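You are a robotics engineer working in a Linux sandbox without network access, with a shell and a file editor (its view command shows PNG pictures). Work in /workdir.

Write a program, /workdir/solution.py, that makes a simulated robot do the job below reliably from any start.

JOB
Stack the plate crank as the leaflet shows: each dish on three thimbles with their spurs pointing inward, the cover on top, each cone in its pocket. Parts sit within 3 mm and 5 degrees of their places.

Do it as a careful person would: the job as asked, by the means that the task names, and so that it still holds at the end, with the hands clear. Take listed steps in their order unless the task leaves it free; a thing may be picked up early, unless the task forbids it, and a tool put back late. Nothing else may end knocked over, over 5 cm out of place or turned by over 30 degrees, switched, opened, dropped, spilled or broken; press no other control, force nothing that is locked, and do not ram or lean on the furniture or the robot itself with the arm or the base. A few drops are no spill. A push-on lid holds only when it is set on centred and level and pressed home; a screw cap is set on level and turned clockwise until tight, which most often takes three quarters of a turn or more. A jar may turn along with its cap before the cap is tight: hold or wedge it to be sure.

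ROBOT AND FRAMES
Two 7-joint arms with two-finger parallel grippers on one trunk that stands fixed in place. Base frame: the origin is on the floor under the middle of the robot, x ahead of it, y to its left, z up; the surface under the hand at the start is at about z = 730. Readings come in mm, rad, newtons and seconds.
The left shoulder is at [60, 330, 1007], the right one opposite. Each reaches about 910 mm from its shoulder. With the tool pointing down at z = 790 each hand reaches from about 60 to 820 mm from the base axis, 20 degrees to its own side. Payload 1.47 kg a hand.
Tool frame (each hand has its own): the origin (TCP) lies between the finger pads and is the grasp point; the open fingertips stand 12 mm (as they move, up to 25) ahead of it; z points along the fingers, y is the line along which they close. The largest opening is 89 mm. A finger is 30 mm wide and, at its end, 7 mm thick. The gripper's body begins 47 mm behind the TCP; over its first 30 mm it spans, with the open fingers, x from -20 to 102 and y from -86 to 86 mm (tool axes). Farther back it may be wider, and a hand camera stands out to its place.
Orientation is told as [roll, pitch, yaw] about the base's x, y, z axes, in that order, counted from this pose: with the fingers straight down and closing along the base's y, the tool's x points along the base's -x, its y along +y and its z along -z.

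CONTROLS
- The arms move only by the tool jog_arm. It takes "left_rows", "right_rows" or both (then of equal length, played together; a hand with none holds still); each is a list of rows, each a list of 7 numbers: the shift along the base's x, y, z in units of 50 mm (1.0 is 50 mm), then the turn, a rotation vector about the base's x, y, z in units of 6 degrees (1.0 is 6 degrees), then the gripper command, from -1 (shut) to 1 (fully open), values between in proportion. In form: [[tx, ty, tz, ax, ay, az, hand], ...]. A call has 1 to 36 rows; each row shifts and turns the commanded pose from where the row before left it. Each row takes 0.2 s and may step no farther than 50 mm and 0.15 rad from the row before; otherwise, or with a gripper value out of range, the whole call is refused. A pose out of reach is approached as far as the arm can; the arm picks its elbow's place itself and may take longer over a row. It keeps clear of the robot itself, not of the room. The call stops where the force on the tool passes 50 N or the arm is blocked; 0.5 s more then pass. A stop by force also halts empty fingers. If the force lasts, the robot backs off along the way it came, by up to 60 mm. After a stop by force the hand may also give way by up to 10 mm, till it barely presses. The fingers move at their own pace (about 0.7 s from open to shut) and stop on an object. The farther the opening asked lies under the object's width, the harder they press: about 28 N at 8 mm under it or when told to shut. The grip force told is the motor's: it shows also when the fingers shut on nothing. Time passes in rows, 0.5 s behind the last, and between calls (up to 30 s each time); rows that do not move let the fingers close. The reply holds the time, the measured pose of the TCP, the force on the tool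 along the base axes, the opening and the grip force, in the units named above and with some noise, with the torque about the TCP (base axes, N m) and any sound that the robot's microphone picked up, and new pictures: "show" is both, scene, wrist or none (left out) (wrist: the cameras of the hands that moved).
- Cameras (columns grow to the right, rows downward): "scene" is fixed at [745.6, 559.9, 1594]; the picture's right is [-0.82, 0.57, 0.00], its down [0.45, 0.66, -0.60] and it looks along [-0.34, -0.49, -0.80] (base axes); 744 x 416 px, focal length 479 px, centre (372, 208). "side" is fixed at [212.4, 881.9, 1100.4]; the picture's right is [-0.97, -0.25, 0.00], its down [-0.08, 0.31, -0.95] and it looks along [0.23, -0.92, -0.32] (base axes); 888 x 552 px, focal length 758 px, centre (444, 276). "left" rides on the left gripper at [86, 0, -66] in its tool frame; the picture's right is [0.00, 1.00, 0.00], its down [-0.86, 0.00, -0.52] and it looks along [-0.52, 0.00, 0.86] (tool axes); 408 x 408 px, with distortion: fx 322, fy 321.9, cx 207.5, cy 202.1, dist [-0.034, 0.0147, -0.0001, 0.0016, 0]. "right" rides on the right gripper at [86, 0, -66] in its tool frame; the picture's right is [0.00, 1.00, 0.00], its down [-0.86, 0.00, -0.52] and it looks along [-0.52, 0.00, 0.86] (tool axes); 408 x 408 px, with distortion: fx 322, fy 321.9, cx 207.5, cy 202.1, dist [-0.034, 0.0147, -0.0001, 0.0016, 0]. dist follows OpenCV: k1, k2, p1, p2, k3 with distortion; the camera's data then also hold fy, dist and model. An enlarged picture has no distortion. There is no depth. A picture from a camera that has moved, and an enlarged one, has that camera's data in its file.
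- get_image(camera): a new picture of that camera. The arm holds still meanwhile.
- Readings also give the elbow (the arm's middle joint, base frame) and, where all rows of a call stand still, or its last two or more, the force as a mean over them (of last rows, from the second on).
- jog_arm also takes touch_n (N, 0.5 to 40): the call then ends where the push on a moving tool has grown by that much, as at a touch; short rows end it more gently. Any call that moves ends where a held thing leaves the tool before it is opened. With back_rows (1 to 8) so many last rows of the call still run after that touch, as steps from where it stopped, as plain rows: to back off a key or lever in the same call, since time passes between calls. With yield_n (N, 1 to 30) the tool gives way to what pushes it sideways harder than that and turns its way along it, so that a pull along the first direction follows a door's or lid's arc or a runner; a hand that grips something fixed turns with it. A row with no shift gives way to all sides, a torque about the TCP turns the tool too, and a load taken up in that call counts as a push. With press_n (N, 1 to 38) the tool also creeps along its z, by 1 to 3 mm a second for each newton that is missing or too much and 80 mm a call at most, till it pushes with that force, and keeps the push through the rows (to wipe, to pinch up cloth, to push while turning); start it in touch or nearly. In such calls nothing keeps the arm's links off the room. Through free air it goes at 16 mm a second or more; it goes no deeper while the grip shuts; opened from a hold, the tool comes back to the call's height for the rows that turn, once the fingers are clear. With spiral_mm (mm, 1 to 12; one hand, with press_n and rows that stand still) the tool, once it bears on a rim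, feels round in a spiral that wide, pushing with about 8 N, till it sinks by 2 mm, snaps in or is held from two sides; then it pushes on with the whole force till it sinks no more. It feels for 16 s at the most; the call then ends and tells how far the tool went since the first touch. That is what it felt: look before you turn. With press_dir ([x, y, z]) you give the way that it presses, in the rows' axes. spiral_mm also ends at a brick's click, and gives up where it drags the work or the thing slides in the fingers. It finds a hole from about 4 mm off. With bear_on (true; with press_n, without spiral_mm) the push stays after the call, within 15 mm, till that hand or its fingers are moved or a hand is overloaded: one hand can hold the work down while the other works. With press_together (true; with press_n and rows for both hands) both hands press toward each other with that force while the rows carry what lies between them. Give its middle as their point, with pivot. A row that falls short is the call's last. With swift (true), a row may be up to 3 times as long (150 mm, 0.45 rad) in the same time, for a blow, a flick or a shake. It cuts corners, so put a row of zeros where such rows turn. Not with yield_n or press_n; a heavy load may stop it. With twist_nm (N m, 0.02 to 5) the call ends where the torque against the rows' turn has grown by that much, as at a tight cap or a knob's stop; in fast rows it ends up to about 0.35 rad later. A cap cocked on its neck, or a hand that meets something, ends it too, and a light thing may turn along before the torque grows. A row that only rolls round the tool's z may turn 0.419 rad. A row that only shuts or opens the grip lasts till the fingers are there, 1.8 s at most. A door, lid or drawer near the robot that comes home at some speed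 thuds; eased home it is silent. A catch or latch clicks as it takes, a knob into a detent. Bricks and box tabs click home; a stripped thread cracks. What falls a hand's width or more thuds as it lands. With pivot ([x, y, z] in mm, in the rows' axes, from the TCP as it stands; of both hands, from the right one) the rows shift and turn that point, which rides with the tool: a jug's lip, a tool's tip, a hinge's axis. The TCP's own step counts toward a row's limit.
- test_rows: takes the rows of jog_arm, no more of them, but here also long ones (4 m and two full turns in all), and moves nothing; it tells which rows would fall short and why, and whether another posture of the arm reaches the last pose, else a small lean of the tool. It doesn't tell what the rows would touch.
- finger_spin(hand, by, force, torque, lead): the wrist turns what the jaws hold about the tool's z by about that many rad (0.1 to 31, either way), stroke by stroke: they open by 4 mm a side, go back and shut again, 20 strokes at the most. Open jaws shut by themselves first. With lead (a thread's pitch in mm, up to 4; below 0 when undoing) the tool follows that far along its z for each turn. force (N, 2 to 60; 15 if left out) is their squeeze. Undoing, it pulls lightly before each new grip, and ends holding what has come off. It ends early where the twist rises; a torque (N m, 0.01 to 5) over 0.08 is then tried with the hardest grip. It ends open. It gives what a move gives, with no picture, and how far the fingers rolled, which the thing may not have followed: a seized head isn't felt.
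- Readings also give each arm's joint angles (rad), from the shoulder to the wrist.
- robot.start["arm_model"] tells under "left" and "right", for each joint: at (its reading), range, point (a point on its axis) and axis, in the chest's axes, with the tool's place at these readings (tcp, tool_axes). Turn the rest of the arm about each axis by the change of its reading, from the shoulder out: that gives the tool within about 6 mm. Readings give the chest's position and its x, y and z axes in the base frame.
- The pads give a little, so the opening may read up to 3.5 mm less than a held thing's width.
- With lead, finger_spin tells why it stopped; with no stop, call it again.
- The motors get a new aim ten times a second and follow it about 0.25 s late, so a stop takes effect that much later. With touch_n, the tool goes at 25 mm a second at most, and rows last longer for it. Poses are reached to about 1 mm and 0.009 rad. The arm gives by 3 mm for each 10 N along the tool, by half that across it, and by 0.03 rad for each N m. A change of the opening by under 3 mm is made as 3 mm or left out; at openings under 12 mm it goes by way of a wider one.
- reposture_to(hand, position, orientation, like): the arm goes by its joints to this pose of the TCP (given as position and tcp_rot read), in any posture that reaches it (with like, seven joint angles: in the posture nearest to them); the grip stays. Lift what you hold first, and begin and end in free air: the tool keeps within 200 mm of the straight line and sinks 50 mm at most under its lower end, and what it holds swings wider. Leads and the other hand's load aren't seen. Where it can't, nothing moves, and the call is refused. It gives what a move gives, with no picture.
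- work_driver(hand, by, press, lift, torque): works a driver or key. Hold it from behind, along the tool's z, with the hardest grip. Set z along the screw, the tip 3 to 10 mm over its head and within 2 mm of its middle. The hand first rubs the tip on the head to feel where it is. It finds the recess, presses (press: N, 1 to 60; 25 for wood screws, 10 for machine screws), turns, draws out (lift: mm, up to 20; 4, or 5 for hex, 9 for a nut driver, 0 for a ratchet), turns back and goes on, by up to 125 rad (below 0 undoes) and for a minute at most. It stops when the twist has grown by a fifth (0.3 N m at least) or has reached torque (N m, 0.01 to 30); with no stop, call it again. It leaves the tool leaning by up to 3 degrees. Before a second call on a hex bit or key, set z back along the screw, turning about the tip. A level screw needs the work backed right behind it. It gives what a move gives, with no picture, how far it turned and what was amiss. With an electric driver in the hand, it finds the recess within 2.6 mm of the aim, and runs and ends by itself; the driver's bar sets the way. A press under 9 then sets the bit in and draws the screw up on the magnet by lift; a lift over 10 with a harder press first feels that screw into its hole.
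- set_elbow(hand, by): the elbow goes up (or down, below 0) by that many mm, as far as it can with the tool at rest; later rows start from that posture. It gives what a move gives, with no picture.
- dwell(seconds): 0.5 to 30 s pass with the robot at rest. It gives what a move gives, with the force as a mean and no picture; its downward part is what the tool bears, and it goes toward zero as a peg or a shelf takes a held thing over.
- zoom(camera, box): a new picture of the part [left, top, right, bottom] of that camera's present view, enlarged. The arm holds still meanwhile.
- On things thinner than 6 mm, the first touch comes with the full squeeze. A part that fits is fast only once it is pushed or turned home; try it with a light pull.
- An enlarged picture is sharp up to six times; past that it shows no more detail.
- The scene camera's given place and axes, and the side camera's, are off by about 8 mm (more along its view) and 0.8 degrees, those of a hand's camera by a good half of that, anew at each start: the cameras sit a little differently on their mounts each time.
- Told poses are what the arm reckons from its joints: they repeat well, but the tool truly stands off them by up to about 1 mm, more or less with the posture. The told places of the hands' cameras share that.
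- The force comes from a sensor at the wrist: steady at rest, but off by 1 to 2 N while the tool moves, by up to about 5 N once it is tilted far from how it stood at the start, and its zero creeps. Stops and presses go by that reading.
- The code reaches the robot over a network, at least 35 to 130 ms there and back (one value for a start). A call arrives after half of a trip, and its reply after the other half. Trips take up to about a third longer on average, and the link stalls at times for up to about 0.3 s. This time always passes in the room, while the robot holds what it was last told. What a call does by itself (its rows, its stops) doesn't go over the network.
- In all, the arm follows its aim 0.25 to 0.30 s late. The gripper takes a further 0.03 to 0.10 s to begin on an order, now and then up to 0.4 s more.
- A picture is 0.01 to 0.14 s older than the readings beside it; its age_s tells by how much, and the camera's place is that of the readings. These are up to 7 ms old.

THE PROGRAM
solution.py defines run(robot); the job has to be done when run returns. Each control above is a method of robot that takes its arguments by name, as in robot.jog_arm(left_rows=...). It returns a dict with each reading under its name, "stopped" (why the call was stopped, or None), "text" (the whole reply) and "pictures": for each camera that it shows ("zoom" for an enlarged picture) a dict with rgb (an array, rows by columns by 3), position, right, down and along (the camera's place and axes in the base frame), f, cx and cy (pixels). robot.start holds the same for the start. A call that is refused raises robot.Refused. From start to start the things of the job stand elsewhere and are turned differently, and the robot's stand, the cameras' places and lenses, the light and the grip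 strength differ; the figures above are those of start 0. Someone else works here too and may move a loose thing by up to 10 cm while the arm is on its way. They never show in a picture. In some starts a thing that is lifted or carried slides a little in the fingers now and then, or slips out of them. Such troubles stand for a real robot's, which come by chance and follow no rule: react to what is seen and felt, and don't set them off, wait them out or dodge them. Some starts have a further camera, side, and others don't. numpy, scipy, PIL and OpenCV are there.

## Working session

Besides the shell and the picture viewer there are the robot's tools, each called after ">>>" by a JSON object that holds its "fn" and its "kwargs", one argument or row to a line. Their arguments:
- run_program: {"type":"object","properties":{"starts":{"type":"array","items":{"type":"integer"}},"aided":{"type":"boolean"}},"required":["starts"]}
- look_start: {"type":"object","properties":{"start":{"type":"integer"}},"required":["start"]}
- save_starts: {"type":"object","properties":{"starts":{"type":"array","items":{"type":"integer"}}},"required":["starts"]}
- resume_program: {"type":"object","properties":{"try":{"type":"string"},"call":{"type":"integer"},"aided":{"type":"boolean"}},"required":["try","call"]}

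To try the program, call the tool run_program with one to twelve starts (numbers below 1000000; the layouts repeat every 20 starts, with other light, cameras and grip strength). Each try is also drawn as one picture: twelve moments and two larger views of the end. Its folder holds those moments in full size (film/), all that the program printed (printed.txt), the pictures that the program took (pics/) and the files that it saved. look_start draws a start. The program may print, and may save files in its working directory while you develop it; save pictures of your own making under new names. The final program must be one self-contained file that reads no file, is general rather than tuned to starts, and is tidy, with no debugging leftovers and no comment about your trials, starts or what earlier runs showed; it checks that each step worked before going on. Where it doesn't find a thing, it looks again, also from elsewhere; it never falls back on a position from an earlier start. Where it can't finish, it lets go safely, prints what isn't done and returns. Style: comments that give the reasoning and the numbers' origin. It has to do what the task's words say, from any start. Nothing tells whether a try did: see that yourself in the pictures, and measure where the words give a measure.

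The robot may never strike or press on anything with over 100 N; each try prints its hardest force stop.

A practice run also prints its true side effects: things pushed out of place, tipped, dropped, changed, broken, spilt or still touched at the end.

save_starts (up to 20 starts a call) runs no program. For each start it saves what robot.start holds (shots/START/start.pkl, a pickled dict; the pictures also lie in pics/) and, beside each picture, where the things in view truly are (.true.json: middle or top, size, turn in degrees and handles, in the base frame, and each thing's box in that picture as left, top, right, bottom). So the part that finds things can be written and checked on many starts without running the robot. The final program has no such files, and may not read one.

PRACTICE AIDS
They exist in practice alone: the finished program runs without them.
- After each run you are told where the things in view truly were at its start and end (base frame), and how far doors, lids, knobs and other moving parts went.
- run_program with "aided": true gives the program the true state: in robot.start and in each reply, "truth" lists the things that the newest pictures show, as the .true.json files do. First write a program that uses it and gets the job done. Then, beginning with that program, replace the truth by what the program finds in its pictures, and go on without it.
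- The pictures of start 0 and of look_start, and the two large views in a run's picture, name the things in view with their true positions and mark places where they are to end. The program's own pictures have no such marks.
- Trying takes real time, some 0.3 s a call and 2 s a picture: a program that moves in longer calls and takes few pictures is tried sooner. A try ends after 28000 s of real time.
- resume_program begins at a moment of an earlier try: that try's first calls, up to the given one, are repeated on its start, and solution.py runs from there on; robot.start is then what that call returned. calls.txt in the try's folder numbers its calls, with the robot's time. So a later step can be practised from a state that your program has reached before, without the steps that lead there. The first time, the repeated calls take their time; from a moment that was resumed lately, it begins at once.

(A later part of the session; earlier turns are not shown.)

View /workdir/runs/030_start71/film.png

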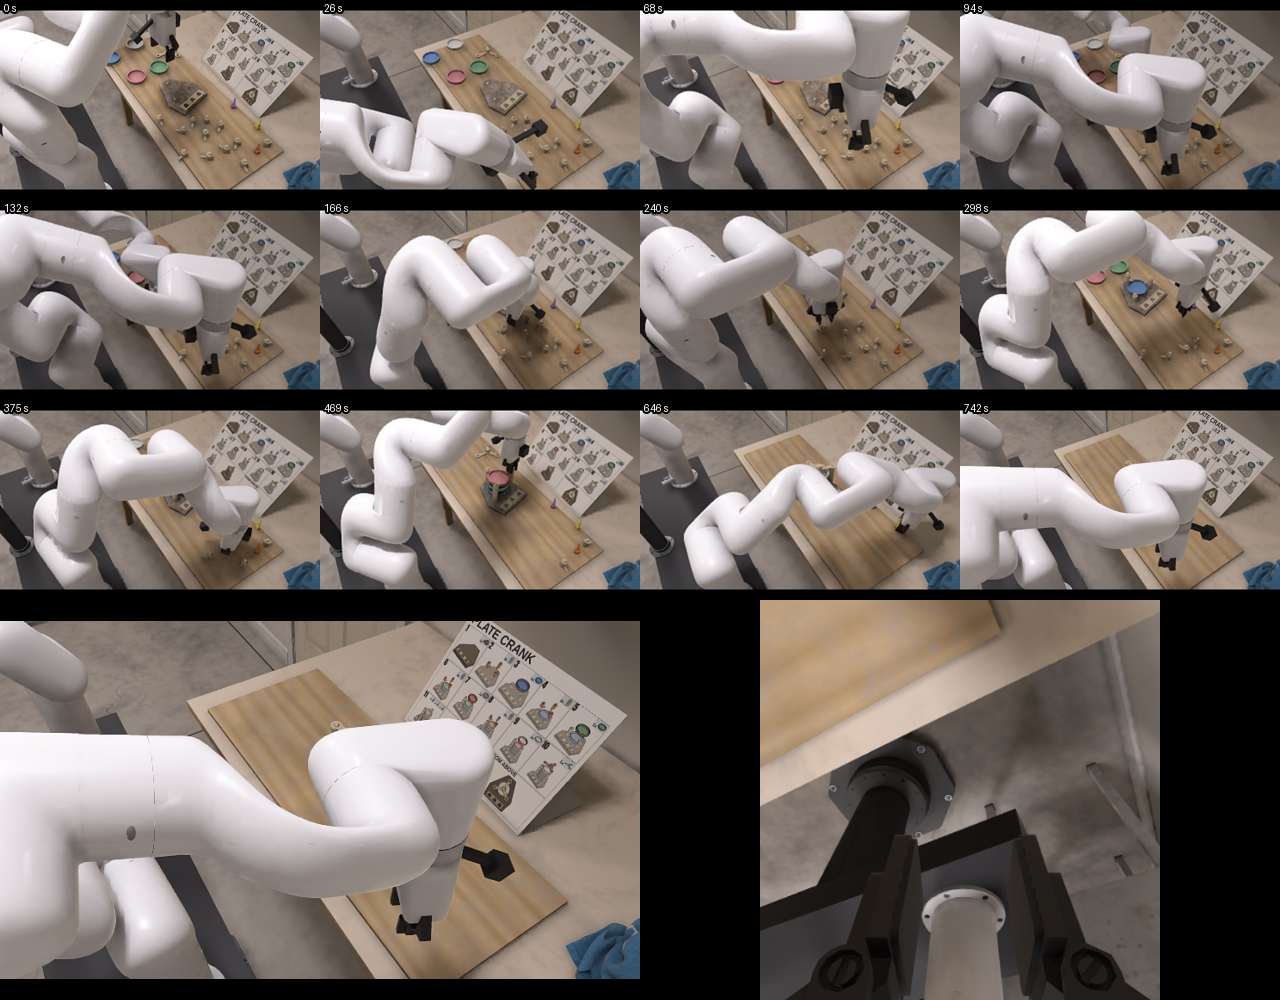

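View /workdir/runs/030_start8/film.png

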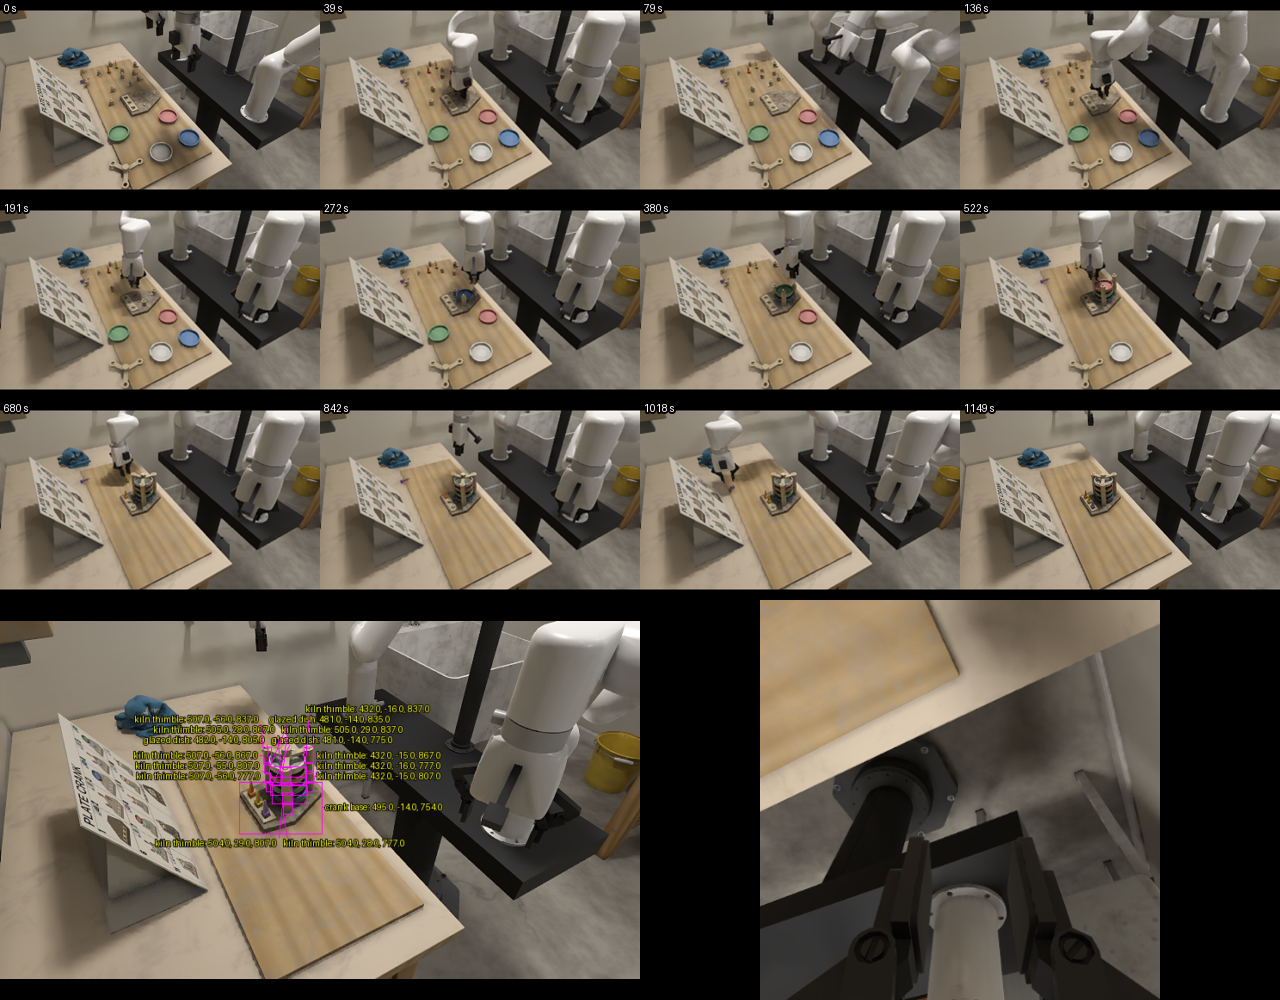

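```bash
cd /workdir && cat src/30_vision.py
```

```text
# ----------------------------------------------------------------------------------------------
# Vision: the parts are as pale as the board, so they are found and measured by their edges
# ----------------------------------------------------------------------------------------------

def log_colours(rgb):
    """Brightness and two colour contrasts on a log scale, so that shade doesn't weaken edges.

    Adding a tenth of the range first keeps the grain of dark areas from being blown up.
    """
    red, green, blue = np.moveaxis(np.log(np.asarray(rgb, np.float32) + 25), -1, 0)
    return np.stack([(red + green + blue) / 3, 1.5 * (red - blue), 1.5 * green - 0.75 * (red + blue)], -1)


# The two colour contrasts of the glazes, the cones and the bare ceramic, read off pictures of them.
TINTS = {'blue': (-0.62, -0.02), 'green': (-0.03, 0.3), 'pink': (0.48, -0.24), 'white': (0.04, 0.0),
         'orange': (1.4, 0.08), 'yellow': (1.2, 0.4), 'purple': (-0.08, -0.36), 'ceramic': (0.33, 0.045)}


def off_colour(tint, colour):
    """Below 1 where a tint passes for the colour; shade and light shift the first contrast more."""
    return norm((tint - TINTS[colour]) / (0.4, 0.18), axis=-1)


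def edge_energy(signal):
    """Per pixel: the squared gradient, and the same times cos and sin of twice its direction."""
    gx, gy = (cv2.Sobel(signal, -1, *order, scale=1 / 8) for order in ((1, 0), (0, 1)))
    xx, yy, xy = (np.einsum('ijk,ijk->ij', a, b) for a, b in ((gx, gx), (gy, gy), (gx, gy)))
    return np.dstack([xx + yy, xx - yy, 2 * xy])


def sample(image, pixels):
    return cv2.remap(image, pixels.astype(np.float32), None, cv2.INTER_LINEAR)


class View:
    """An undistorted picture from a hand's camera, with the tool's pose at that moment."""

    def __init__(self, hand, picture):
        self.hand, self.rgb, self.f = hand, picture['rgb'], picture['f']
        self.centre = np.array([picture['cx'], picture['cy']]) - 0.5
        self.told_tool = pose(-hand.offset) @ hand.pose
        # An enlarged picture has pixels to spare: smoothing them brings out faint edges in shade.
        self.blur = max(0.9, 0.65 * self.f / hand.lens['f'])
        self.signal = log_colours(cv2.GaussianBlur(self.rgb.astype(np.float32), (0, 0), self.blur))
        self.energy = edge_energy(self.signal)
        # Usable pixels: not the picture's border, and not the fingers with a margin round them.
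        self.usable = np.zeros(self.rgb.shape[:2], np.float32)
        self.usable[3:-3, 3:-3] = 1
        for corners in finger_solids(hand.opening):
            points = moved(inv(hand.mount), corners + np.sign(corners - corners.mean(0)) * hand.mount_doubt)
            cv2.fillConvexPoly(self.usable, cv2.convexHull(self.pixels(points).round().astype(np.int32)), 0)
        # Most pixels lie on no edge, so the median tells what noise and wood grain give. The
        # second term is half a grey level, the least that a picture without noise resolves.
        self.faint = 2 * np.median(self.energy[self.usable > 0, 0]) + (0.003 / self.blur) ** 2

    @property
    def tool(self):
        """Worked out anew each time, so that a later calibration corrects earlier views too."""
        return pose(self.hand.offset) @ self.told_tool

    @property
    def camera(self):
        return self.tool @ self.hand.mount

    def pixels(self, points):
        """Where points that are given in the camera's own frame show."""
        return self.f * points[..., :2] / np.maximum(points[..., 2:], 1) + self.centre

    def project(self, points):
        return self.pixels(moved(inv(self.camera), points))

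    def shows(self, points):
        return sample(self.usable, self.project(np.atleast_2d(points))[None])[0] > 0.99

    def tint(self, points):
        """The two colour contrasts at these points, less the camera's colour cast."""
        return sample(self.signal, self.project(points))[..., 1:] - self.hand.cast


def camera_pose(picture):
    axes = np.array([picture['right'], picture['down'], picture['along']], float).T
    return pose(picture['position'], Rotation.from_matrix(axes).as_matrix())


class Edges:
    """What a view shows across the predicted edges of some things, up to `reach` mm either way."""

    def __init__(self, view, things, others, reach):
        camera = view.camera
        eye = camera[:3, 3]
        rows = []
        for thing in things:
            shape = thing.shape
            shown = shape.seen_from(moved(inv(thing.pose), eye))
            points = moved(thing.pose, shape.points[shown])
            keep = view.shows(points) if len(points) else np.zeros(0, bool)
            for other in (*things, *others):
                if other is not thing and keep.any():
                    into = inv(other.pose)
                    keep[keep] = ~other.shape.hides(moved(into, points[keep]), moved(into, eye))
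            rows.append(np.c_[points, shape.tangents[shown] @ thing.pose[:3, :3].T, shape.lengths[shown]][keep])
        rows = np.vstack(rows)
        self.count = len(rows)
        if not self.count:
            return
        self.points = rows[:, :3]
        local = moved(inv(camera), self.points)
        pixels = view.pixels(local)
        along = view.project(self.points + 0.1 * rows[:, 3:6]) - pixels
        self.pixel = local[:, 2] / view.f                               # mm a pixel
        self.slack = local[:, 2] / 250                                  # mm that 0.2 degrees at the arm make
        self.lengths = rows[:, 6] * norm(along, axis=1) * self.pixel / 0.1      # as foreshortened
        along /= norm(along, axis=1)[:, None] + 1e-9
        across = np.c_[-along[:, 1], along[:, 0]]
        # How far each edge moves across itself (mm) as the thing, or else the camera, moves.
        slope = np.c_[across, -np.sum(across * local[:, :2], 1) / local[:, 2]]
        self.slope = slope @ camera[:3, :3].T
        self.by_camera = -np.c_[slope, np.cross(local, slope)]
        # Along a short line across each sample, look for peaks of the gradient in that direction.
        self.half = int(max(2, reach / self.pixel.mean())) + 2
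        steps = np.arange(-self.half, self.half + 1)
        lines = pixels[:, None] + steps[None, :, None] * across[:, None]
        energy = sum(sample(view.energy, lines + k * view.blur * along[:, None]) for k in (-1, 0, 1)) / 3
        total, cos, sin = np.moveaxis(energy, -1, 0)
        aligned = cos * (across[:, :1] ** 2 - across[:, 1:] ** 2) + sin * 2 * across[:, :1] * across[:, 1:]
        rise = np.sqrt(np.maximum(total + aligned, 0) / 2)
        before, here, after = rise[:, :-2], rise[:, 1:-1], rise[:, 2:]
        peak = (here > before) & (here >= after) & (sample(view.usable, lines[:, 1:-1]) > 0.99)
        # Strength: near 1 for a clear edge that runs the right way, 0 for one 30 degrees off.
        self.strength = peak * np.maximum((2 * aligned - total) / (total + view.faint), 0)[:, 1:-1]
        vertex = 0.5 * (before - after) / (before - 2 * here + after - 1e-9)    # of a parabola through the peak
        self.offsets = (steps[1:-1] + peak * vertex) * self.pixel[:, None]

    def by_motion(self, origin):
        """How far each edge moves across itself as the things shift, or turn about this origin."""
        return np.c_[self.slope, np.cross(self.points - origin, self.slope)]

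    def support(self, shifts, width):
        """The matched length of edge for each column of shifts (mm), with a tolerance of `width`."""
        spread = max(1.0, width / self.pixel.mean())
        table = cv2.dilate(self.strength.astype(np.float32), np.ones((1, 1 + 2 * int(spread / 2 + 0.5))))
        table = np.pad(cv2.GaussianBlur(table, (2 * int(2 * spread) + 1, 1), spread / 2), ((0, 0), (1, 1)))
        index = np.clip(np.rint(shifts / self.pixel[:, None]).astype(int) + self.half, 0, 2 * self.half)
        return self.lengths @ np.take_along_axis(table, index, 1)

    def nearest(self, width):
        """For each edge sample the offset (mm) and the weight of the likeliest edge near it."""
        merit = self.strength * np.exp(-0.5 * (self.offsets / np.maximum(width, self.slack[:, None])) ** 2)
        rows, best = np.arange(self.count), merit.argmax(1)
        return self.offsets[rows, best], merit[rows, best]


# Trial steps that fill a box in six dimensions; the first is no step at all.
SCATTER = np.random.default_rng(0).uniform(-1, 1, (1500, 6)) * (np.arange(1500) > 0)[:, None]


def fit(things, views, spread, others=(), reach=5.0, axes=np.eye(3), calibrate=False):
    """Moves the things, as one rigid body, until their edges lie on those in the views.

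    `spread` tells how well their present pose is known (see doubt), along `axes`; `others` may
    hide them. With `calibrate` the camera's mount is corrected as well. Returns the share of
    the visible edges that are matched, and their length in mm.
    """
    prior = things[0].pose
    frame = np.kron(np.eye(2), axes)
    hand = views[0].hand

    def look(width):
        return [e for e in (Edges(view, things, others, width) for view in views) if e.count]

    def move(step):
        motion = nudged(things[0].pose, step) @ inv(things[0].pose)
        for thing in things:
            thing.pose = motion @ thing.pose

    # Parallel edges lie as little as 5 mm apart, so first try many poses at once, for the whole
    # pattern of edges; only then is each edge drawn to its nearest match.
    edges = look(1.5 * reach)
    if edges and not calibrate:
        slopes = [e.by_motion(prior[:3, 3]) for e in edges]
        box = np.minimum(2 * spread, np.r_[[reach] * 3, [min(0.35, reach / things[0].shape.half.max())] * 3])
        best = np.zeros(6)
        for scale in (1.0, 0.35):
            trials = best + (SCATTER * box * scale) @ frame.T
            best = trials[np.argmax(sum(e.support(s @ trials.T, reach * scale / 4) for e, s in zip(edges, slopes)))]
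        move(best)
    # The tolerance narrows to 0.5 mm, about a pixel of the camera at its working distance.
    widths = [reach / k for k in (1, 1, 1.5, 2, 3, 5, 8)] if calibrate else [reach / 4, reach / 6]
    for width in [max(w, 0.5) for w in widths] + [0.5, 0.5]:
        edges = look(2.5 * width)
        if not edges:
            return 0.0, 0.0
        slopes = np.vstack([np.c_[e.by_motion(things[0].pose[:3, 3]) @ frame, e.by_camera] for e in edges])
        offsets, merits = np.hstack([e.nearest(width) for e in edges])
        lengths, slack = np.hstack([(e.lengths, e.slack) for e in edges])
        # Every 5 mm of edge counts as one reading, the better the nearer it is to the camera.
        weights = merits * lengths / 5 / (0.7 * slack) ** 2
        strayed = np.r_[frame.T @ step_between(prior, things[0].pose),
                        calibrate * step_between(np.eye(4), inv(hand.told_mount) @ hand.mount)]
        # A hand camera's told place is off by about 5 mm, more along its view, and 0.5 degrees.
        stiffness = np.r_[spread, doubt(5, 10, 0.5, 0.5) * (1 if calibrate else 1e-5)] ** -2.0
        step = np.zeros(12)
        for _ in range(4):              # least squares, with ever less weight on edges that don't agree
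            robust = weights / (1 + ((slopes @ step - offsets) / np.maximum(width, slack)) ** 2)
            step = np.linalg.solve(slopes.T @ (slopes * robust[:, None]) + np.diag(stiffness),
                                   slopes.T @ (robust * offsets) - stiffness * strayed)
        move(frame @ step[:6])
        if calibrate:
            hand.mount = hand.mount @ nudged(np.eye(4), step[6:])
    return merits @ lengths / lengths.sum(), lengths.sum()


def evenly_matched(thing, views, others):
    """The share of matched edges in the direction where it is least, so that a mere line counts little.

    It is scaled down where under 100 mm of edge show, about one view of a small part.
    """
    edges = [e for e in (Edges(view, [thing], others, 1.25) for view in views) if e.count]
    if not edges:
        return 0.0
    merits, lengths = np.hstack([(e.nearest(0.5)[1], e.lengths) for e in edges])
    across = np.hstack([np.arctan2(e.slope[:, 1], e.slope[:, 0]) for e in edges])
    weights = lengths[:, None] * np.cos(across[:, None] - np.radians(np.arange(0, 180, 30))) ** 4
    return (merits @ weights / weights.sum(0)).min() * min(1, lengths.sum() / 100)


class Plan:
    """Views redrawn as seen from straight above, one layer for each height, and merged.

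    An edge falls on the same cell in all views only in the layer of its true height, so a part's
    outline can be searched for anywhere by shifting and adding layers.
    """

    def __init__(self, views, xs, ys, cell):
        self.views, self.cell, self.layers = views, cell, {}
        self.grid = np.stack(np.meshgrid(np.arange(*xs, cell), np.arange(*ys, cell)), -1)

    def redrawn(self, z):
        """Each view's signal on the cells of the plane at height z, and which of the cells it shows."""
        for view in self.views:
            pixels = view.project(np.dstack([self.grid, np.full(self.grid.shape[:2], z)]))
            usable = cv2.erode(np.uint8(sample(view.usable, pixels) > 0.99), np.ones((3, 3)))
            if usable.any():
                blur = max(0.3, 0.4 * self.cell * view.f / (view.camera[2, 3] - z))
                yield sample(cv2.GaussianBlur(view.signal, (0, 0), blur), pixels), usable

    def layer(self, z):
        """Twice the edges' direction as a complex number; of full length well above 1.5 % contrast a cell."""
        if z not in self.layers:
            field, count = np.zeros(self.grid.shape, np.float32), np.zeros(self.grid.shape[:2], np.float32)
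            for signal, usable in self.redrawn(z):
                energy = edge_energy(signal)
                field += energy[..., 1:] * (usable / (energy[..., 0] + 0.015 ** 2))[..., None]
                count += usable
            field = cv2.GaussianBlur(field / np.maximum(count, 1)[..., None], (0, 0), 0.7)
            self.layers[z] = field[..., 0] - 1j * field[..., 1]
        return self.layers[z]

    def tinted(self, z, colours):
        """The cells that show one of these colours at height z, or lie within 6 mm of one that does."""
        points = np.dstack([self.grid, np.full(self.grid.shape[:2], z)])
        found = np.zeros(self.grid.shape[:2], np.uint8)
        for view in self.views:
            tint, usable = view.tint(points), sample(view.usable, view.project(points)) > 0.99
            for colour in colours:
                found |= usable & (off_colour(tint, colour) < 1)
        return cv2.dilate(cv2.erode(found, np.ones((2, 2))), np.ones((2 * int(6 / self.cell) + 1,) * 2)) > 0

    def search(self, kind, rest, yaws, count, ground):
        """The `count` best poses for a thing that rests in the given way, best first.

        `ground` gives the height that it would rest on, for all cells or for each; nan rules one out.
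        """
        shape, size = SHAPES[kind], self.grid.shape[:2]
        pad = int(shape.radius / self.cell) + 1
        padded = [cv2.getOptimalDFTSize(n + pad) for n in size]
        spectra = {}
        best, which, tried = np.full(size, -1.0, np.float32), np.zeros(size, int), []
        ground = np.broadcast_to(ground, size)
        # The pattern: the level edges that show from above, sorted into layers 4 mm apart.
        shown = shape.seen_from(moved(inv(rest), moved(rest, shape.middle) + (0, 0, 400)))
        shown = shown[np.abs(shape.tangents[shown] @ rest[2, :3]) < 0.5]
        for level in np.unique(ground[np.isfinite(ground)]):
            heights = 4 * np.rint((moved(rest, shape.points[shown])[:, 2] + level) / 4)
            for yaw in yaws:
                at = flat(z=level, yaw=yaw) @ rest
                cells = np.rint(moved(at, shape.points[shown])[:, :2] / self.cell).astype(int)
                tangents = shape.tangents[shown] @ at[:2, :3].T
                votes = -shape.lengths[shown] * np.exp(2j * np.arctan2(tangents[:, 1], tangents[:, 0]))
                total = 0               # the correlation at all cells at once, by Fourier transform
                for z in np.unique(heights):
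                    if z not in spectra:
                        spectra[z] = fft2(self.layer(z), padded)
                    stamp, here = np.zeros(padded, np.complex64), heights == z
                    np.add.at(stamp, (-cells[here, 1] % padded[0], -cells[here, 0] % padded[1]), votes[here])
                    total = total + spectra[z] * fft2(stamp)
                score = ifft2(total).real[:size[0], :size[1]] / shape.lengths[shown].sum()
                score[ground != level] = -1
                which[score > best] = len(tried)
                best = np.maximum(best, score)
                tried.append(at)
        peaks = np.argwhere((best == cv2.dilate(best, np.ones((9, 9)))) & (best > 0))
        peaks = sorted(map(tuple, peaks), key=lambda p: -best[p])[:count]
        return [pose((*self.grid[p], 0)) @ tried[which[p]] for p in peaks]
```

```bash
cd /workdir && cat src/40_hand.py src/50_bench.py
```

```text
# ----------------------------------------------------------------------------------------------
# Moving a hand
# ----------------------------------------------------------------------------------------------

DOWN = np.diag([-1.0, 1.0, -1.0])       # the tool's axes at zero roll, pitch and yaw
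OPEN = 89.0
# From the arm's model: this point of the tool frame is level with the wrist's bend, 76 mm beside it.
WRIST = (0, 0, -247)


class Trouble(Exception):
    """A step didn't work; the message says what was seen or felt."""


class Stuck(Exception):
    """The job can't go on."""


def tool_pose(at, yaw, lean=(0.0, 0.0, 0.0)):
    """Fingers down, turned by yaw about the vertical, then tipped by the rotation vector `lean`."""
    return pose(at, turn_by(lean) @ about('z', yaw) @ DOWN)


def yaw_and_lean(tool):
    """The reverse of tool_pose."""
    axis = np.cross(-UP, tool[:3, 2])
    lean = axis * np.arctan2(norm(axis), -tool[2, 2]) / (norm(axis) + 1e-12)
    return yaw_of(turn_by(-lean) @ tool[:3, :3] @ DOWN), lean


class Hand:
    """One arm with its gripper and camera."""

    def __init__(self, robot, side):
        self.robot, self.side = robot, side
        self.sign = 1 if side == 'left' else -1
        start = robot.start
        self.shoulder = np.add(start['chest position'], start['arm_model'][side]['point'][1])
        self.offset = np.zeros(3)       # added to told positions, so that both arms agree on the base
        self.cast = np.zeros(2)         # of its camera's colours
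        self.command = 1.0              # the gripper's
        self.read(start)
        self.aim = self.pose            # the commanded pose, from which the next rows count
        self.lens = start['pictures'][side]
        self.told_mount = inv(self.pose) @ camera_pose(self.lens)
        self.mount, self.mount_doubt = self.told_mount, 4.0     # the camera in the tool frame; mm

    def call(self, control, **arguments):
        try:
            return getattr(self.robot, control)(**arguments)
        except self.robot.Refused as refusal:
            raise Trouble(f'the robot refused {control} ({refusal})') from refusal

    def read(self, reply):
        """Takes in a reply's readings; returns why the call was stopped, if it was."""
        def own(name):
            return reply[f'{self.side}_{name}']
        turn = Rotation.from_euler('xyz', own('tcp_rot')).as_matrix() @ DOWN
        self.pose = pose(self.offset + own('position'), turn)
        self.opening = own('opening')
        self.last_joint, self.elbow = np.degrees(own('joint angles')[6]), np.array(own('elbow'))
        return reply['stopped']

    def shift(self, by):
        """Corrects where the hand is believed to be."""
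        self.offset = self.offset + by
        self.pose, self.aim = pose(by) @ self.pose, pose(by) @ self.aim

    def bearing(self, at):
        """The direction from the shoulder to a point."""
        return heading(at[:2] - self.shoulder[:2])

    def twist(self, tool):
        """The last joint's angle, near enough: 0 with the camera on the side away from the shoulder."""
        return wrap(yaw_and_lean(tool)[0] - self.bearing(tool[:3, 3]) - 180)

    def stretch(self, tool):
        """From the shoulder to the wrist's bend."""
        x, y, z = moved(inv(tool), self.shoulder) - WRIST
        return np.hypot(np.hypot(x, y) - 76, z)

    def strain(self, tool):
        """How awkward a pose is for the arm: 0 for an easy one, infinite for one not to be tried."""
        twist, stretch = abs(self.twist(tool)), self.stretch(tool)
        lean = np.degrees(norm(yaw_and_lean(tool)[1]))
        # The last joint ends at 175 degrees, and the straight arm measures 649 mm; a leaning hand
        # needs the margins. Leaning farther, the gripper's body would lie on the table.
        if twist > 152 or stretch > 635 or lean > 66:
            return np.inf
        return (max(0, twist - 90) / 50) ** 2 + (max(0, stretch - 540) / 70) ** 2 + (lean / 30) ** 2

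    def path(self, start, goal, shares):
        """Poses on the straight way between two, never turning through the last joint's stop."""
        a, b = (np.r_[tool[:3, 3], self.twist(tool), yaw_and_lean(tool)[1]] for tool in (start, goal))
        if start is self.aim:
            # Close to the stop, only the joint's own reading tells which side of it the hand is on.
            a[3] = self.sign * self.last_joint + wrap(a[3] - self.sign * self.last_joint)
        states = [a + (b - a) * share for share in shares]
        return [tool_pose(s[:3], s[3] + self.bearing(s) + 180, s[4:]) for s in states]

    def rows(self, goals, stride=45.0, turn=0.14):
        """Rows through these poses; the steps stay a little under a row's limits, 50 mm and 0.15 rad."""
        rows = []
        for start, goal in zip([self.aim] + goals, goals):
            def steps(shares):
                path = self.path(start, goal, shares)
                return np.array([step_between(*pair) for pair in zip(path, path[1:])])

            shift = norm(goal[:3, 3] - start[:3, 3])
            angle = 16 * norm(steps(np.linspace(0, 1, 17))[:, 3:], axis=1).max()
            # A short last step, 3 mm or one degree, lets the arm come to rest before the call ends.
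            last = 1 / max(shift / min(3, stride), np.degrees(angle), 1)
            count = int(np.ceil(max(shift / stride, angle / turn) * (1 - last))) if last < 0.5 else 0
            shares = np.r_[np.linspace(0, 1 - last, count + 1), 1]
            rows += [[*step[:3] / 50, *np.degrees(step[3:]) / 6, self.command] for step in steps(shares)]
        return np.array(rows).tolist()

    def jog(self, rows, **options):
        """Plays the rows, 36 a call; returns why they were stopped, if they were."""
        for first in range(0, len(rows), 36):
            part = rows[first:first + 36]
            stopped = self.read(self.call('jog_arm', **{f'{self.side}_rows': part}, **options))
            for row in part:
                self.aim = nudged(self.aim, np.r_[np.multiply(row[:3], 50), np.radians(row[3:6]) * 6])
            # The arm rests up to 1 mm off its aim, anew after each move. Counting from the reading
            # would pass that on to the next move, so the reading only draws the aim toward it,
            # unless the arm has missed by about twice its precision.
            miss = step_between(self.aim, self.pose)
            fell_short = stopped or norm(miss[:3]) > 2 or norm(miss[3:]) > 0.015
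            self.aim = nudged(self.aim, miss * (1 if fell_short else 0.3))
            if stopped:
                return stopped
        return None

    def raise_elbow(self):
        """Over many moves the elbow drifts sideways, toward the wall and the first joint's stop."""
        wrist, elbow = moved(self.pose, WRIST) - self.shoulder, self.elbow - self.shoulder
        if abs(np.cross(wrist, elbow)[2]) > 60 * norm(wrist[:2]):       # 60 mm out of the upright plane
            self.read(self.call('set_elbow', hand=self.side, by=400))
            self.aim = self.pose

    def can_follow(self, goals):
        """Whether the arm reaches all along this way. Nothing moves, so the rows may be long."""
        reply = self.call('test_rows', **{f'{self.side}_rows': self.rows(goals, 500, 0.8)[:36]})
        return not reply.get(f'{self.side} hand would fall short')

    def move(self, goal, opening=None, exact=True):
        """A move through free air; the fingers go to `opening` on the way.

        An `exact` one has failed if it misses by four times the arm's precision.
        """
        if opening is not None:
            self.set_command(opening)
        stopped = self.jog(self.rows([goal]))
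        miss = step_between(self.pose, goal)
        if stopped or exact and (norm(miss[:3]) > 4 or norm(miss[3:]) > 0.04):
            raise Trouble(f'the {self.side} hand ended {norm(miss[:3]):.0f} mm from its goal'
                          f' ({stopped or "out of reach"})')

    def feel(self, goal, newtons, stride):
        """A slow move that ends at a touch; returns whether there was one.

        The force reads up to 2 N off on the way, so 3 N is the lightest touch that can be trusted.
        """
        return bool(self.jog(self.rows([goal], stride), touch_n=newtons))

    def set_command(self, opening):
        """The opening is linear in the command, from -0.6 mm (pressed shut) to 89 mm."""
        self.command = float(np.clip((opening + 0.6) / 44.8 - 1, -1, 1))

    def fingers(self, opening):
        self.set_command(opening)
        self.jog([[0.0] * 6 + [self.command]])

    def facing(self, point, distance, yaw, tip=0.0):
        """The tool pose that has the point in mid picture, with the hand tipped about the jaws' line."""
        turn = about('z', yaw) @ DOWN @ about('y', tip)
        return pose(point - turn @ moved(self.told_mount, (0, 0, distance)), turn)

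    def look(self, points=None, margin=8.0):
        """A view of these points and `margin` mm round them, or the camera's whole view.

        Even that is taken as an enlarged picture, since those are free of distortion.
        """
        size = self.lens['rgb'].shape[0]
        box = [0, 0, size, size]
        if points is not None:
            local = moved(inv(self.pose @ self.mount), points)
            depth = np.maximum(local[:, 2:], 30)
            lens = self.lens
            pixels = lens['f'] * local[:, :2] / depth + (lens['cx'], lens['cy'])
            low, high = np.clip(pixels.min(0), 0, size), np.clip(pixels.max(0), 0, size)
            # Enlarging past four times adds blur and grain rather than detail.
            half = int(np.clip((high - low).max() / 2 + margin * lens['f'] / depth.mean(), size // 8, size // 2))
            u, v = np.clip((low + high) / 2, half, size - half).astype(int).tolist()
            box = [u - half, v - half, u + half, v + half]
        return View(self, self.call('zoom', camera=self.side, box=box)['pictures']['zoom'])


# ----------------------------------------------------------------------------------------------
# What lies where
# ----------------------------------------------------------------------------------------------

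DISHES = ('blue', 'green', 'pink', 'white')     # from the bottom up, as in the leaflet's steps
CONES = ('orange', 'yellow', 'purple')          # from left to right, seen from the rack's side
WORK_AREA = (170, 820), (-700, 560)             # the part of the table that the hands can reach
BEHIND_BOARD = (500, 1050), (-450, 350)         # from the board's middle to the wall
SMALL = ('thimble', 'cone')                     # the parts that can fall over

# How to search for each kind: the cell's size (mm), the yaws to try, how many the kit has, their
# colours, and the share of matched edges above which a find is sure. That share lies between what
# clutter gives and what the part does; it is lowest for a cone, which its colour gives away.
Search = collections.namedtuple('Search', 'cell yaws count colours share')
SEARCHES = {'dish': Search(2.5, [0], 4, DISHES, 0.4),
            'cover': Search(2.5, range(0, 120, 5), 1, (), 0.3),
            'cone': Search(1.5, range(0, 360, 15), 3, CONES, 0.15),
            'thimble': Search(1.5, range(0, 360, 15), 12, (), 0.27)}


def colour_of(thing, views):
    """The nearest of the colours that this kind comes in, or None if it looks like none of them."""
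    patch = moved(thing.pose, ring(25, 5) if thing.kind == 'dish' else ring(3, 15))     # its floor, or its core
    tints = np.vstack([view.tint(patch[None])[0][view.shows(patch)] for view in views])
    if not len(tints):
        return None
    off = {colour: off_colour(np.median(tints, axis=0), colour) for colour in SEARCHES[thing.kind].colours}
    return min(off, key=off.get) if min(off.values()) < 1.5 else None


def find_one(kind, views, area, yaws, level, reach):
    """The best match for a large thing that lies level, and the share of its edges that are matched.

    Any such thing shows well over 500 mm of edge; a match with less is scaled down.
    """
    found = []
    for at in Plan(views, *area, 4.0).search(kind, UPRIGHT, yaws, 3, level):
        thing = Thing(kind, at)
        share, length = fit([thing], views, doubt(reach, 0.05, 0.02, 3), reach=reach)
        found.append((share * min(1, length / 500), thing))
    return max(found, key=lambda pair: pair[0], default=(0, None))


class Bench:
    """The things on the table."""

    def __init__(self):
        self.table = Thing('table', flat(z=TABLE_Z))
        self.board = self.leaflet = self.base = None
        self.stacked, self.loose = [], []
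        self.mirages = []               # parts that seemed to show from afar, but not from close by

    @property
    def stack(self):
        return [self.base] + self.stacked

    def standing(self, but=None):
        """All that stands on the table and the board, and may hide a part."""
        return [t for t in (self.leaflet, *self.stack, *self.loose) if t is not None and t is not but]

    def move_stack(self, base_pose):
        """The base is now known to be here, and all that is on it has gone along."""
        motion = base_pose @ inv(self.base.pose)
        for thing in self.stack + [t for t in self.loose if t.on_stack]:
            thing.pose = motion @ thing.pose

    def inside_board(self, points, far=0.0, right=0.0):
        """How far within the board's outline, widened on these two sides, the points lie."""
        local = (points[..., :2] - self.board.pose[:2, 3]) @ self.board.pose[:2, :2]
        half = self.board.shape.half[:2]
        return np.minimum(half + (far, 0) - local, half + (0, right) + local).min(-1)

    def level(self, points):
        """No part is under 12 mm wide, so one whose middle is this near to the board stands on it."""
        return np.where(self.inside_board(points) > -5, BOARD_Z, TABLE_Z)

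    def settle(self, thing):
        """Lays a part level where it has to be so; returns how well its pose is then known."""
        yaw = 0.01 if thing.kind == 'dish' else 8       # half the search's step; a dish's yaw doesn't show
        spot, within = thing.spot, self.inside_board(thing.corners)
        if thing.on_stack:
            return doubt(2, 1, 2, yaw)
        overhangs = within.min() < -15 and within.max() > 0
        if tilt_of(spot) > 8 or overhangs and not (thing.kind in SMALL and thing.rest is UPRIGHT):
            return doubt(3, 3, 4, yaw)      # it may tip over the board's edge
        thing.pose = flat(*spot[:2, 3], self.level(spot[:3, 3]), yaw_of(spot)) @ thing.rest
        return doubt(3, 0.7, 0.3, yaw)

    def gaps(self, shape, at, but=None):
        """How far a body in this pose is from each thing."""
        things = [t for t in (self.table, self.board, *self.standing(but)) if t is not None]
        return np.array([gap_between(shape, at, t.shape, t.pose) for t in things])

    def ground(self, plan, on_stack):
        """For each cell of the plan, the height on which a part would rest there; nan where none can."""
        # The table ends 45 mm before the board and 70 mm left of it, and goes on along the other sides.
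        heights = np.where(self.inside_board(plan.grid, 115, 115) > -35, self.level(plan.grid), np.nan)
        for thing in filter(None, [self.leaflet] + [t for t in self.stack if t.kind in FLOORS]):
            outline = np.rint((thing.corners[:, :2] - plan.grid[0, 0]) / plan.cell).astype(np.int32)
            floor = thing.pose[2, 3] + FLOORS.get(thing.kind, np.nan) if on_stack else np.nan
            cv2.fillConvexPoly(heights, cv2.convexHull(outline), floor)
        return heights

    def take_stock(self, views, area, fallen=True, leniency=1.0):
        """Finds the loose parts in this area afresh; the large ones first, as they rule out the rest.

        With a `leniency` under 1 it also lists doubtful finds, which a close look will settle.
        """
        (x0, x1), (y0, y1) = area
        self.loose = [t for t in self.loose if not (x0 < t.pose[0, 3] < x1 and y0 < t.pose[1, 3] < y1)]
        plans = {}
        for kind, how in SEARCHES.items():
            known = [t for t in self.stacked + self.loose if t.kind == kind and (t.sure or t.colour)]
            missing, colours = how.count - len(known), set(how.colours) - {t.colour for t in known}
            if missing <= 0:
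                continue
            if how.cell not in plans:
                plans[how.cell] = Plan(views, (x0 - 50, x1 + 50), (y0 - 50, y1 + 50), how.cell)
            plan = plans[how.cell]
            ground = self.ground(plan, fallen and kind in SMALL)
            if kind == 'cone':
                ground[~plan.tinted(BOARD_Z + 8, colours)] = np.nan
            # Twice as many poses as parts, and some more, since clutter may outdo a part in the rough search.
            hunches = [Thing(kind, at) for rest in (RESTS[kind] if fallen else [UPRIGHT])
                       for at in plan.search(kind, rest, how.yaws, 2 * missing + 8, ground)]
            found = [(self.weigh(thing, views), thing) for thing in hunches if not self.overlaps(thing)]
            for share, thing in sorted(found, key=lambda pair: -pair[0]):
                thing.colour, thing.sure = colour_of(thing, views) if how.colours else None, share > how.share
                if (missing and share > leniency * how.share and not self.overlaps(thing)
                        and (thing.colour in colours or not how.colours)):
                    self.loose.append(thing)
                    colours.discard(thing.colour)
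                    missing -= 1

    def weigh(self, thing, views):
        """Fits a roughly found part; returns how well it matches, marked down for each mirage there."""
        rest, near = thing.rest, [t for t in self.standing() if apart(t.pose, thing.pose) < 150]
        fit([thing], views, self.settle(thing), near, 2.5 * SEARCHES[thing.kind].cell)
        doubted = sum(t.rest is rest and norm(t.middle - thing.middle) < 12 for t in self.mirages)
        return evenly_matched(thing, views, near) * 0.6 ** doubted

    def overlaps(self, thing):
        """Whether it would be inside another thing, by more than a rough find is off."""
        return any(gap_between(thing.shape, thing.pose, t.shape, t.pose) < -2.5 or norm(t.middle - thing.middle) < 8
                   for t in self.standing(thing))

    def free_spots(self, thing, near):
        """Level poses on the board, 70 mm apart, where a hand has room round this part; the nearest first."""
        spots = moved(self.board.pose, [(x, y, 0) for x in range(-125, 126, 25) for y in range(-400, 401, 25)])
        spots = spots[self.inside_board(spots) > thing.shape.half[:2].max() + 10]
        # 50 mm round the part suit any grasp and 10 mm a few. By the stack, the wrist needs room too.
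        room = np.min([norm(spots[:, None, :2] - t.corners[::3, :2], axis=2).min(1) - 45 * (t is self.base)
                       for t in self.standing(thing)], axis=0) - thing.shape.half[:2].max()
        room[norm(spots[:, :2] - self.base.middle[:2], axis=1) < 150] = -100
        chosen = []
        for k in np.argsort(norm(spots[:, :2] - near[:2], axis=1) + 10 * np.maximum(0, 50 - room)):
            if room[k] > 10 and all(norm(spots[k] - other) > 70 for other in chosen):
                chosen.append(spots[k])
        return [flat(x, y, BOARD_Z) for x, y, _ in chosen]
```

```bash
cd /workdir && cat src/60_grasps.py
```

```text
# ----------------------------------------------------------------------------------------------
# Choosing a grasp that suits both the place where a part lies and the place where it goes
# ----------------------------------------------------------------------------------------------

# Costs only rank the options: 1 is a slight drawback, and 3 one that is worth a detour.
# tool: the tool's pose in the part's frame; width: what the jaws then hold; opening: before that.
Grasp = collections.namedtuple('Grasp', 'cost tool width opening')
Move = collections.namedtuple('Move', 'cost hand grasp start goal')


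def grasps(point, azimuth, width, play, floor, top, leans, slides=(0,), cost=0.0):
    """Level jaws on an upright line through `point`, with the camera toward `azimuth`.

    The jaws come down `play` mm clear of each side. The fingers reach down to the height `floor`
    and the gripped faces end at `top`; they have to hold at least 4 mm. The hand may lean about
    the jaws' line, and the part may sit `slide` mm off the middle of the 31 mm pads.
    """
    for lean, slide in itertools.product(leans, slides):
        turn = about('z', azimuth + 180) @ DOWN @ about('y', lean)
        height = floor + 15.5 * abs(turn[2, 0]) + slide * turn[2, 0]
        if top - height >= 4:
            lost = (height - floor) / (top - floor)
            tool = pose((*point, height) - turn @ (slide, 0, fingertips(0)), turn)
            yield Grasp(cost + 3 * lost + abs(slide) / 20, tool, width, width + 2 * play)


def placing_grasps():
    """Grasps that hold a part in a well-known pose and leave it free to go into its place."""
    table = collections.defaultdict(list)
    # A thimble: the tips stay 3 mm above the spur. With the spur about 60 degrees to one side, the
    # camera sees both it and the peg below; past 120 degrees the thimble hides it.
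    for azimuth in range(-120, 121, 15):
        table['thimble'] += grasps((0, 0), azimuth, 22, 7, SPUR_TOP + 3, 29, (0, -15, 15, -30, 30),
                                   cost=((abs(azimuth) - 60) / 50) ** 2)
    # A dish is wider than the jaws open, so they pinch its wall. The flat inner pad meets it with
    # its edges, 37 mm from the middle, and the outer one at 45 mm. The tips stay 3 mm over its floor.
    for azimuth in (-90, 90):
        table['dish'] += grasps((41, 0), azimuth, 8, 8, 7.5, 16.5, (0, -10, 10))
    # The cover: by its knob, with the tips 3 mm above its arms.
    for azimuth in range(0, 360, 15):
        table['cover'] += grasps((0, 0), azimuth, 25.5, 7, 10.5, 25, (0, -15, 15))
    # A cone: by its foot, with the tips 2 mm above the rack. One pad lies on a slanted side, which
    # settles at 16 degrees, and the other on the far corner; or both lie on the parallel sides.
    leans, slides = (0, -8, 8, -15, 15, -22, 22, -30, 30), (0, -5, 5, -9, 9)
    for half_turn in (0, 180):
        for side in (-1, 1):
            table['cone'] += grasps((4.9, -side), half_turn + 16.1 * side, 21, 5, 7.5, 15.5, leans, slides)
        table['cone'] += grasps((0, 0), half_turn + 90, 16, 5, 7.5, 15.5, leans, slides)
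    return table


def makeshift_grasps():
    """Grasps that only serve to bring a part to a spot where a placing grasp gets at it."""
    table = collections.defaultdict(list)
    # A cone whose foot is hemmed in: by its spire, one pad on a face and one on the far edge.
    for (point, azimuth), half_turn in itertools.product((((-1, 0), 90), ((1, -2), 31), ((1, 2), -31)), (0, 180)):
        table['cone'] += grasps(point, azimuth + half_turn, 9.5, 8, 19, 57, (0, -15, 15, -30, 30), cost=2.0)
    # A fallen part: across its axis, with the tips 2 mm above the ground and clear of the spur or
    # the foot. A hand that leans toward the part's top can stand it up by leaning the other way;
    # with the camera underneath it can lean 35 degrees at most. In a tight spot: end to end.
    # Each way (azimuth, lean) has its own height on the part, at which the pads' middle crosses it.
    ways = (0, 0), (180, 0), (0, -28), (0, -35), (180, 55), (180, 62)
    for kind, width, heights in (('thimble', 22, (28, 28, 21, 18, 13, 12)), ('cone', 9.5, (34, 34, 32, 31, 27, 25))):
        for rest in RESTS[kind][1:]:
            own = [grasp for (azimuth, lean), height in zip(ways, heights)
                   for grasp in grasps(moved(rest, (0, 0, height))[:2], azimuth, width, 7, 2, 40, [lean])]
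            own += [grasp for azimuth in (-90, 90)
                    for grasp in grasps((0, 0), azimuth, 2 * SHAPES[kind].half[2], 6, 2, 40, [0], (0, -9, 9), 2.0)]
            table[kind] += [grasp._replace(tool=inv(rest) @ grasp.tool) for grasp in own]
    return table


PLACING, MAKESHIFT = placing_grasps(), makeshift_grasps()
# Turns about its own axis that leave a part as it is: where it lies, and in its place. A dish's
# grip (its +x side) has to come down between two columns, which stand at 60, 180 and 300 degrees.
ALIKE = {'dish': range(0, 360, 15)}
ALIKE_IN_PLACE = {'dish': (0, 120, 240), 'cover': (0, 120, 240)}


def crowding(bench, tool, opening, but, room=4.0):
    """How tight it is for a hand that comes straight down to this pose; infinite if it can't.

    The `room` needed covers a part's measured place (2 mm), the arm (1 mm) and the hand's model.
    From 14 mm on, more room is no better.
    """
    if bench.inside_board(moved(tool, WRIST)) < -170:       # the wall is 300 mm behind the board
        return np.inf
    shape = hand_shape(round(opening))
    # Heights are known better than outlines, so 3 mm less room will do underneath.
    gaps = bench.gaps(shape, lifted(tool, 3), but)
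    for height in (20, 45, 80):
        if gaps.min() >= room:
            gaps = np.minimum(gaps, bench.gaps(shape, lifted(tool, height), but))
    return np.sum((np.maximum(0, 14 - gaps) / 6) ** 2) if gaps.min() >= room else np.inf


def choose_move(bench, hands, thing, offered, goals, shunned, reaches):
    """The easiest way to take a part to one of the goals with one of the offered grasps, or None.

    `hands` and `goals` pair each with a cost of its own; `shunned` are tool poses that have failed.
    `reaches`, if given, has the last word on whether a hand can follow a list of poses.
    """
    starts = [thing.pose @ flat(yaw=yaw) for yaw in ALIKE.get(thing.kind, [0])]
    options = []
    for (cost, hand), grasp in itertools.product(hands, offered):
        # The jaws' line has to be within 24 degrees of level, or one finger meets the ground first.
        takes, puts = ([(extra + hand.strain(at @ grasp.tool), at) for extra, at in end
                        if abs((at @ grasp.tool)[2, 1]) < 0.4] for end in ([(0, at) for at in starts], goals))
        options += [Move(cost + grasp.cost + a + b, hand, grasp, start, goal)
                    for (a, start), (b, goal) in itertools.product(takes, puts) if a + b < np.inf]
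    options.sort(key=lambda move: move.cost)
    known, out_of_reach = {}, collections.defaultdict(set)

    def tightness(move, at):
        """The further cost of one end of a move."""
        key = id(at), id(move.grasp)
        if key in out_of_reach[move.hand]:
            return np.inf
        if key not in known:
            tool = at @ move.grasp.tool
            repeats = sum(alike(tool, bad, doubt(12, 12, 10, 20)) for bad in shunned)
            known[key] = crowding(bench, tool, move.grasp.opening, thing) + 3 * repeats
        # Where an arm has fallen short, the like poses will mostly be out of its reach as well.
        return known[key] + 0.3 * len(out_of_reach[move.hand])

    for _ in range(20):
        # The room round the hand is slow to work out, so only for options that may still win.
        best, least = None, np.inf
        for move in options:
            cost = move.cost
            if cost >= least:
                break
            cost += tightness(move, move.start)
            if cost < least and cost + tightness(move, move.goal) < least:
                best, least = move, cost + tightness(move, move.goal)
        if best is None:
            return None
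        take, put = best.start @ best.grasp.tool, best.goal @ best.grasp.tool
        way = [lifted(take, 100), take, lifted(take, 100), lifted(put, 60), put]
        if not reaches or reaches(best.hand, way):
            return best._replace(cost=least)
        end = best.goal if reaches(best.hand, way[:2]) else best.start
        out_of_reach[best.hand].add((id(end), id(best.grasp)))
    return None
```

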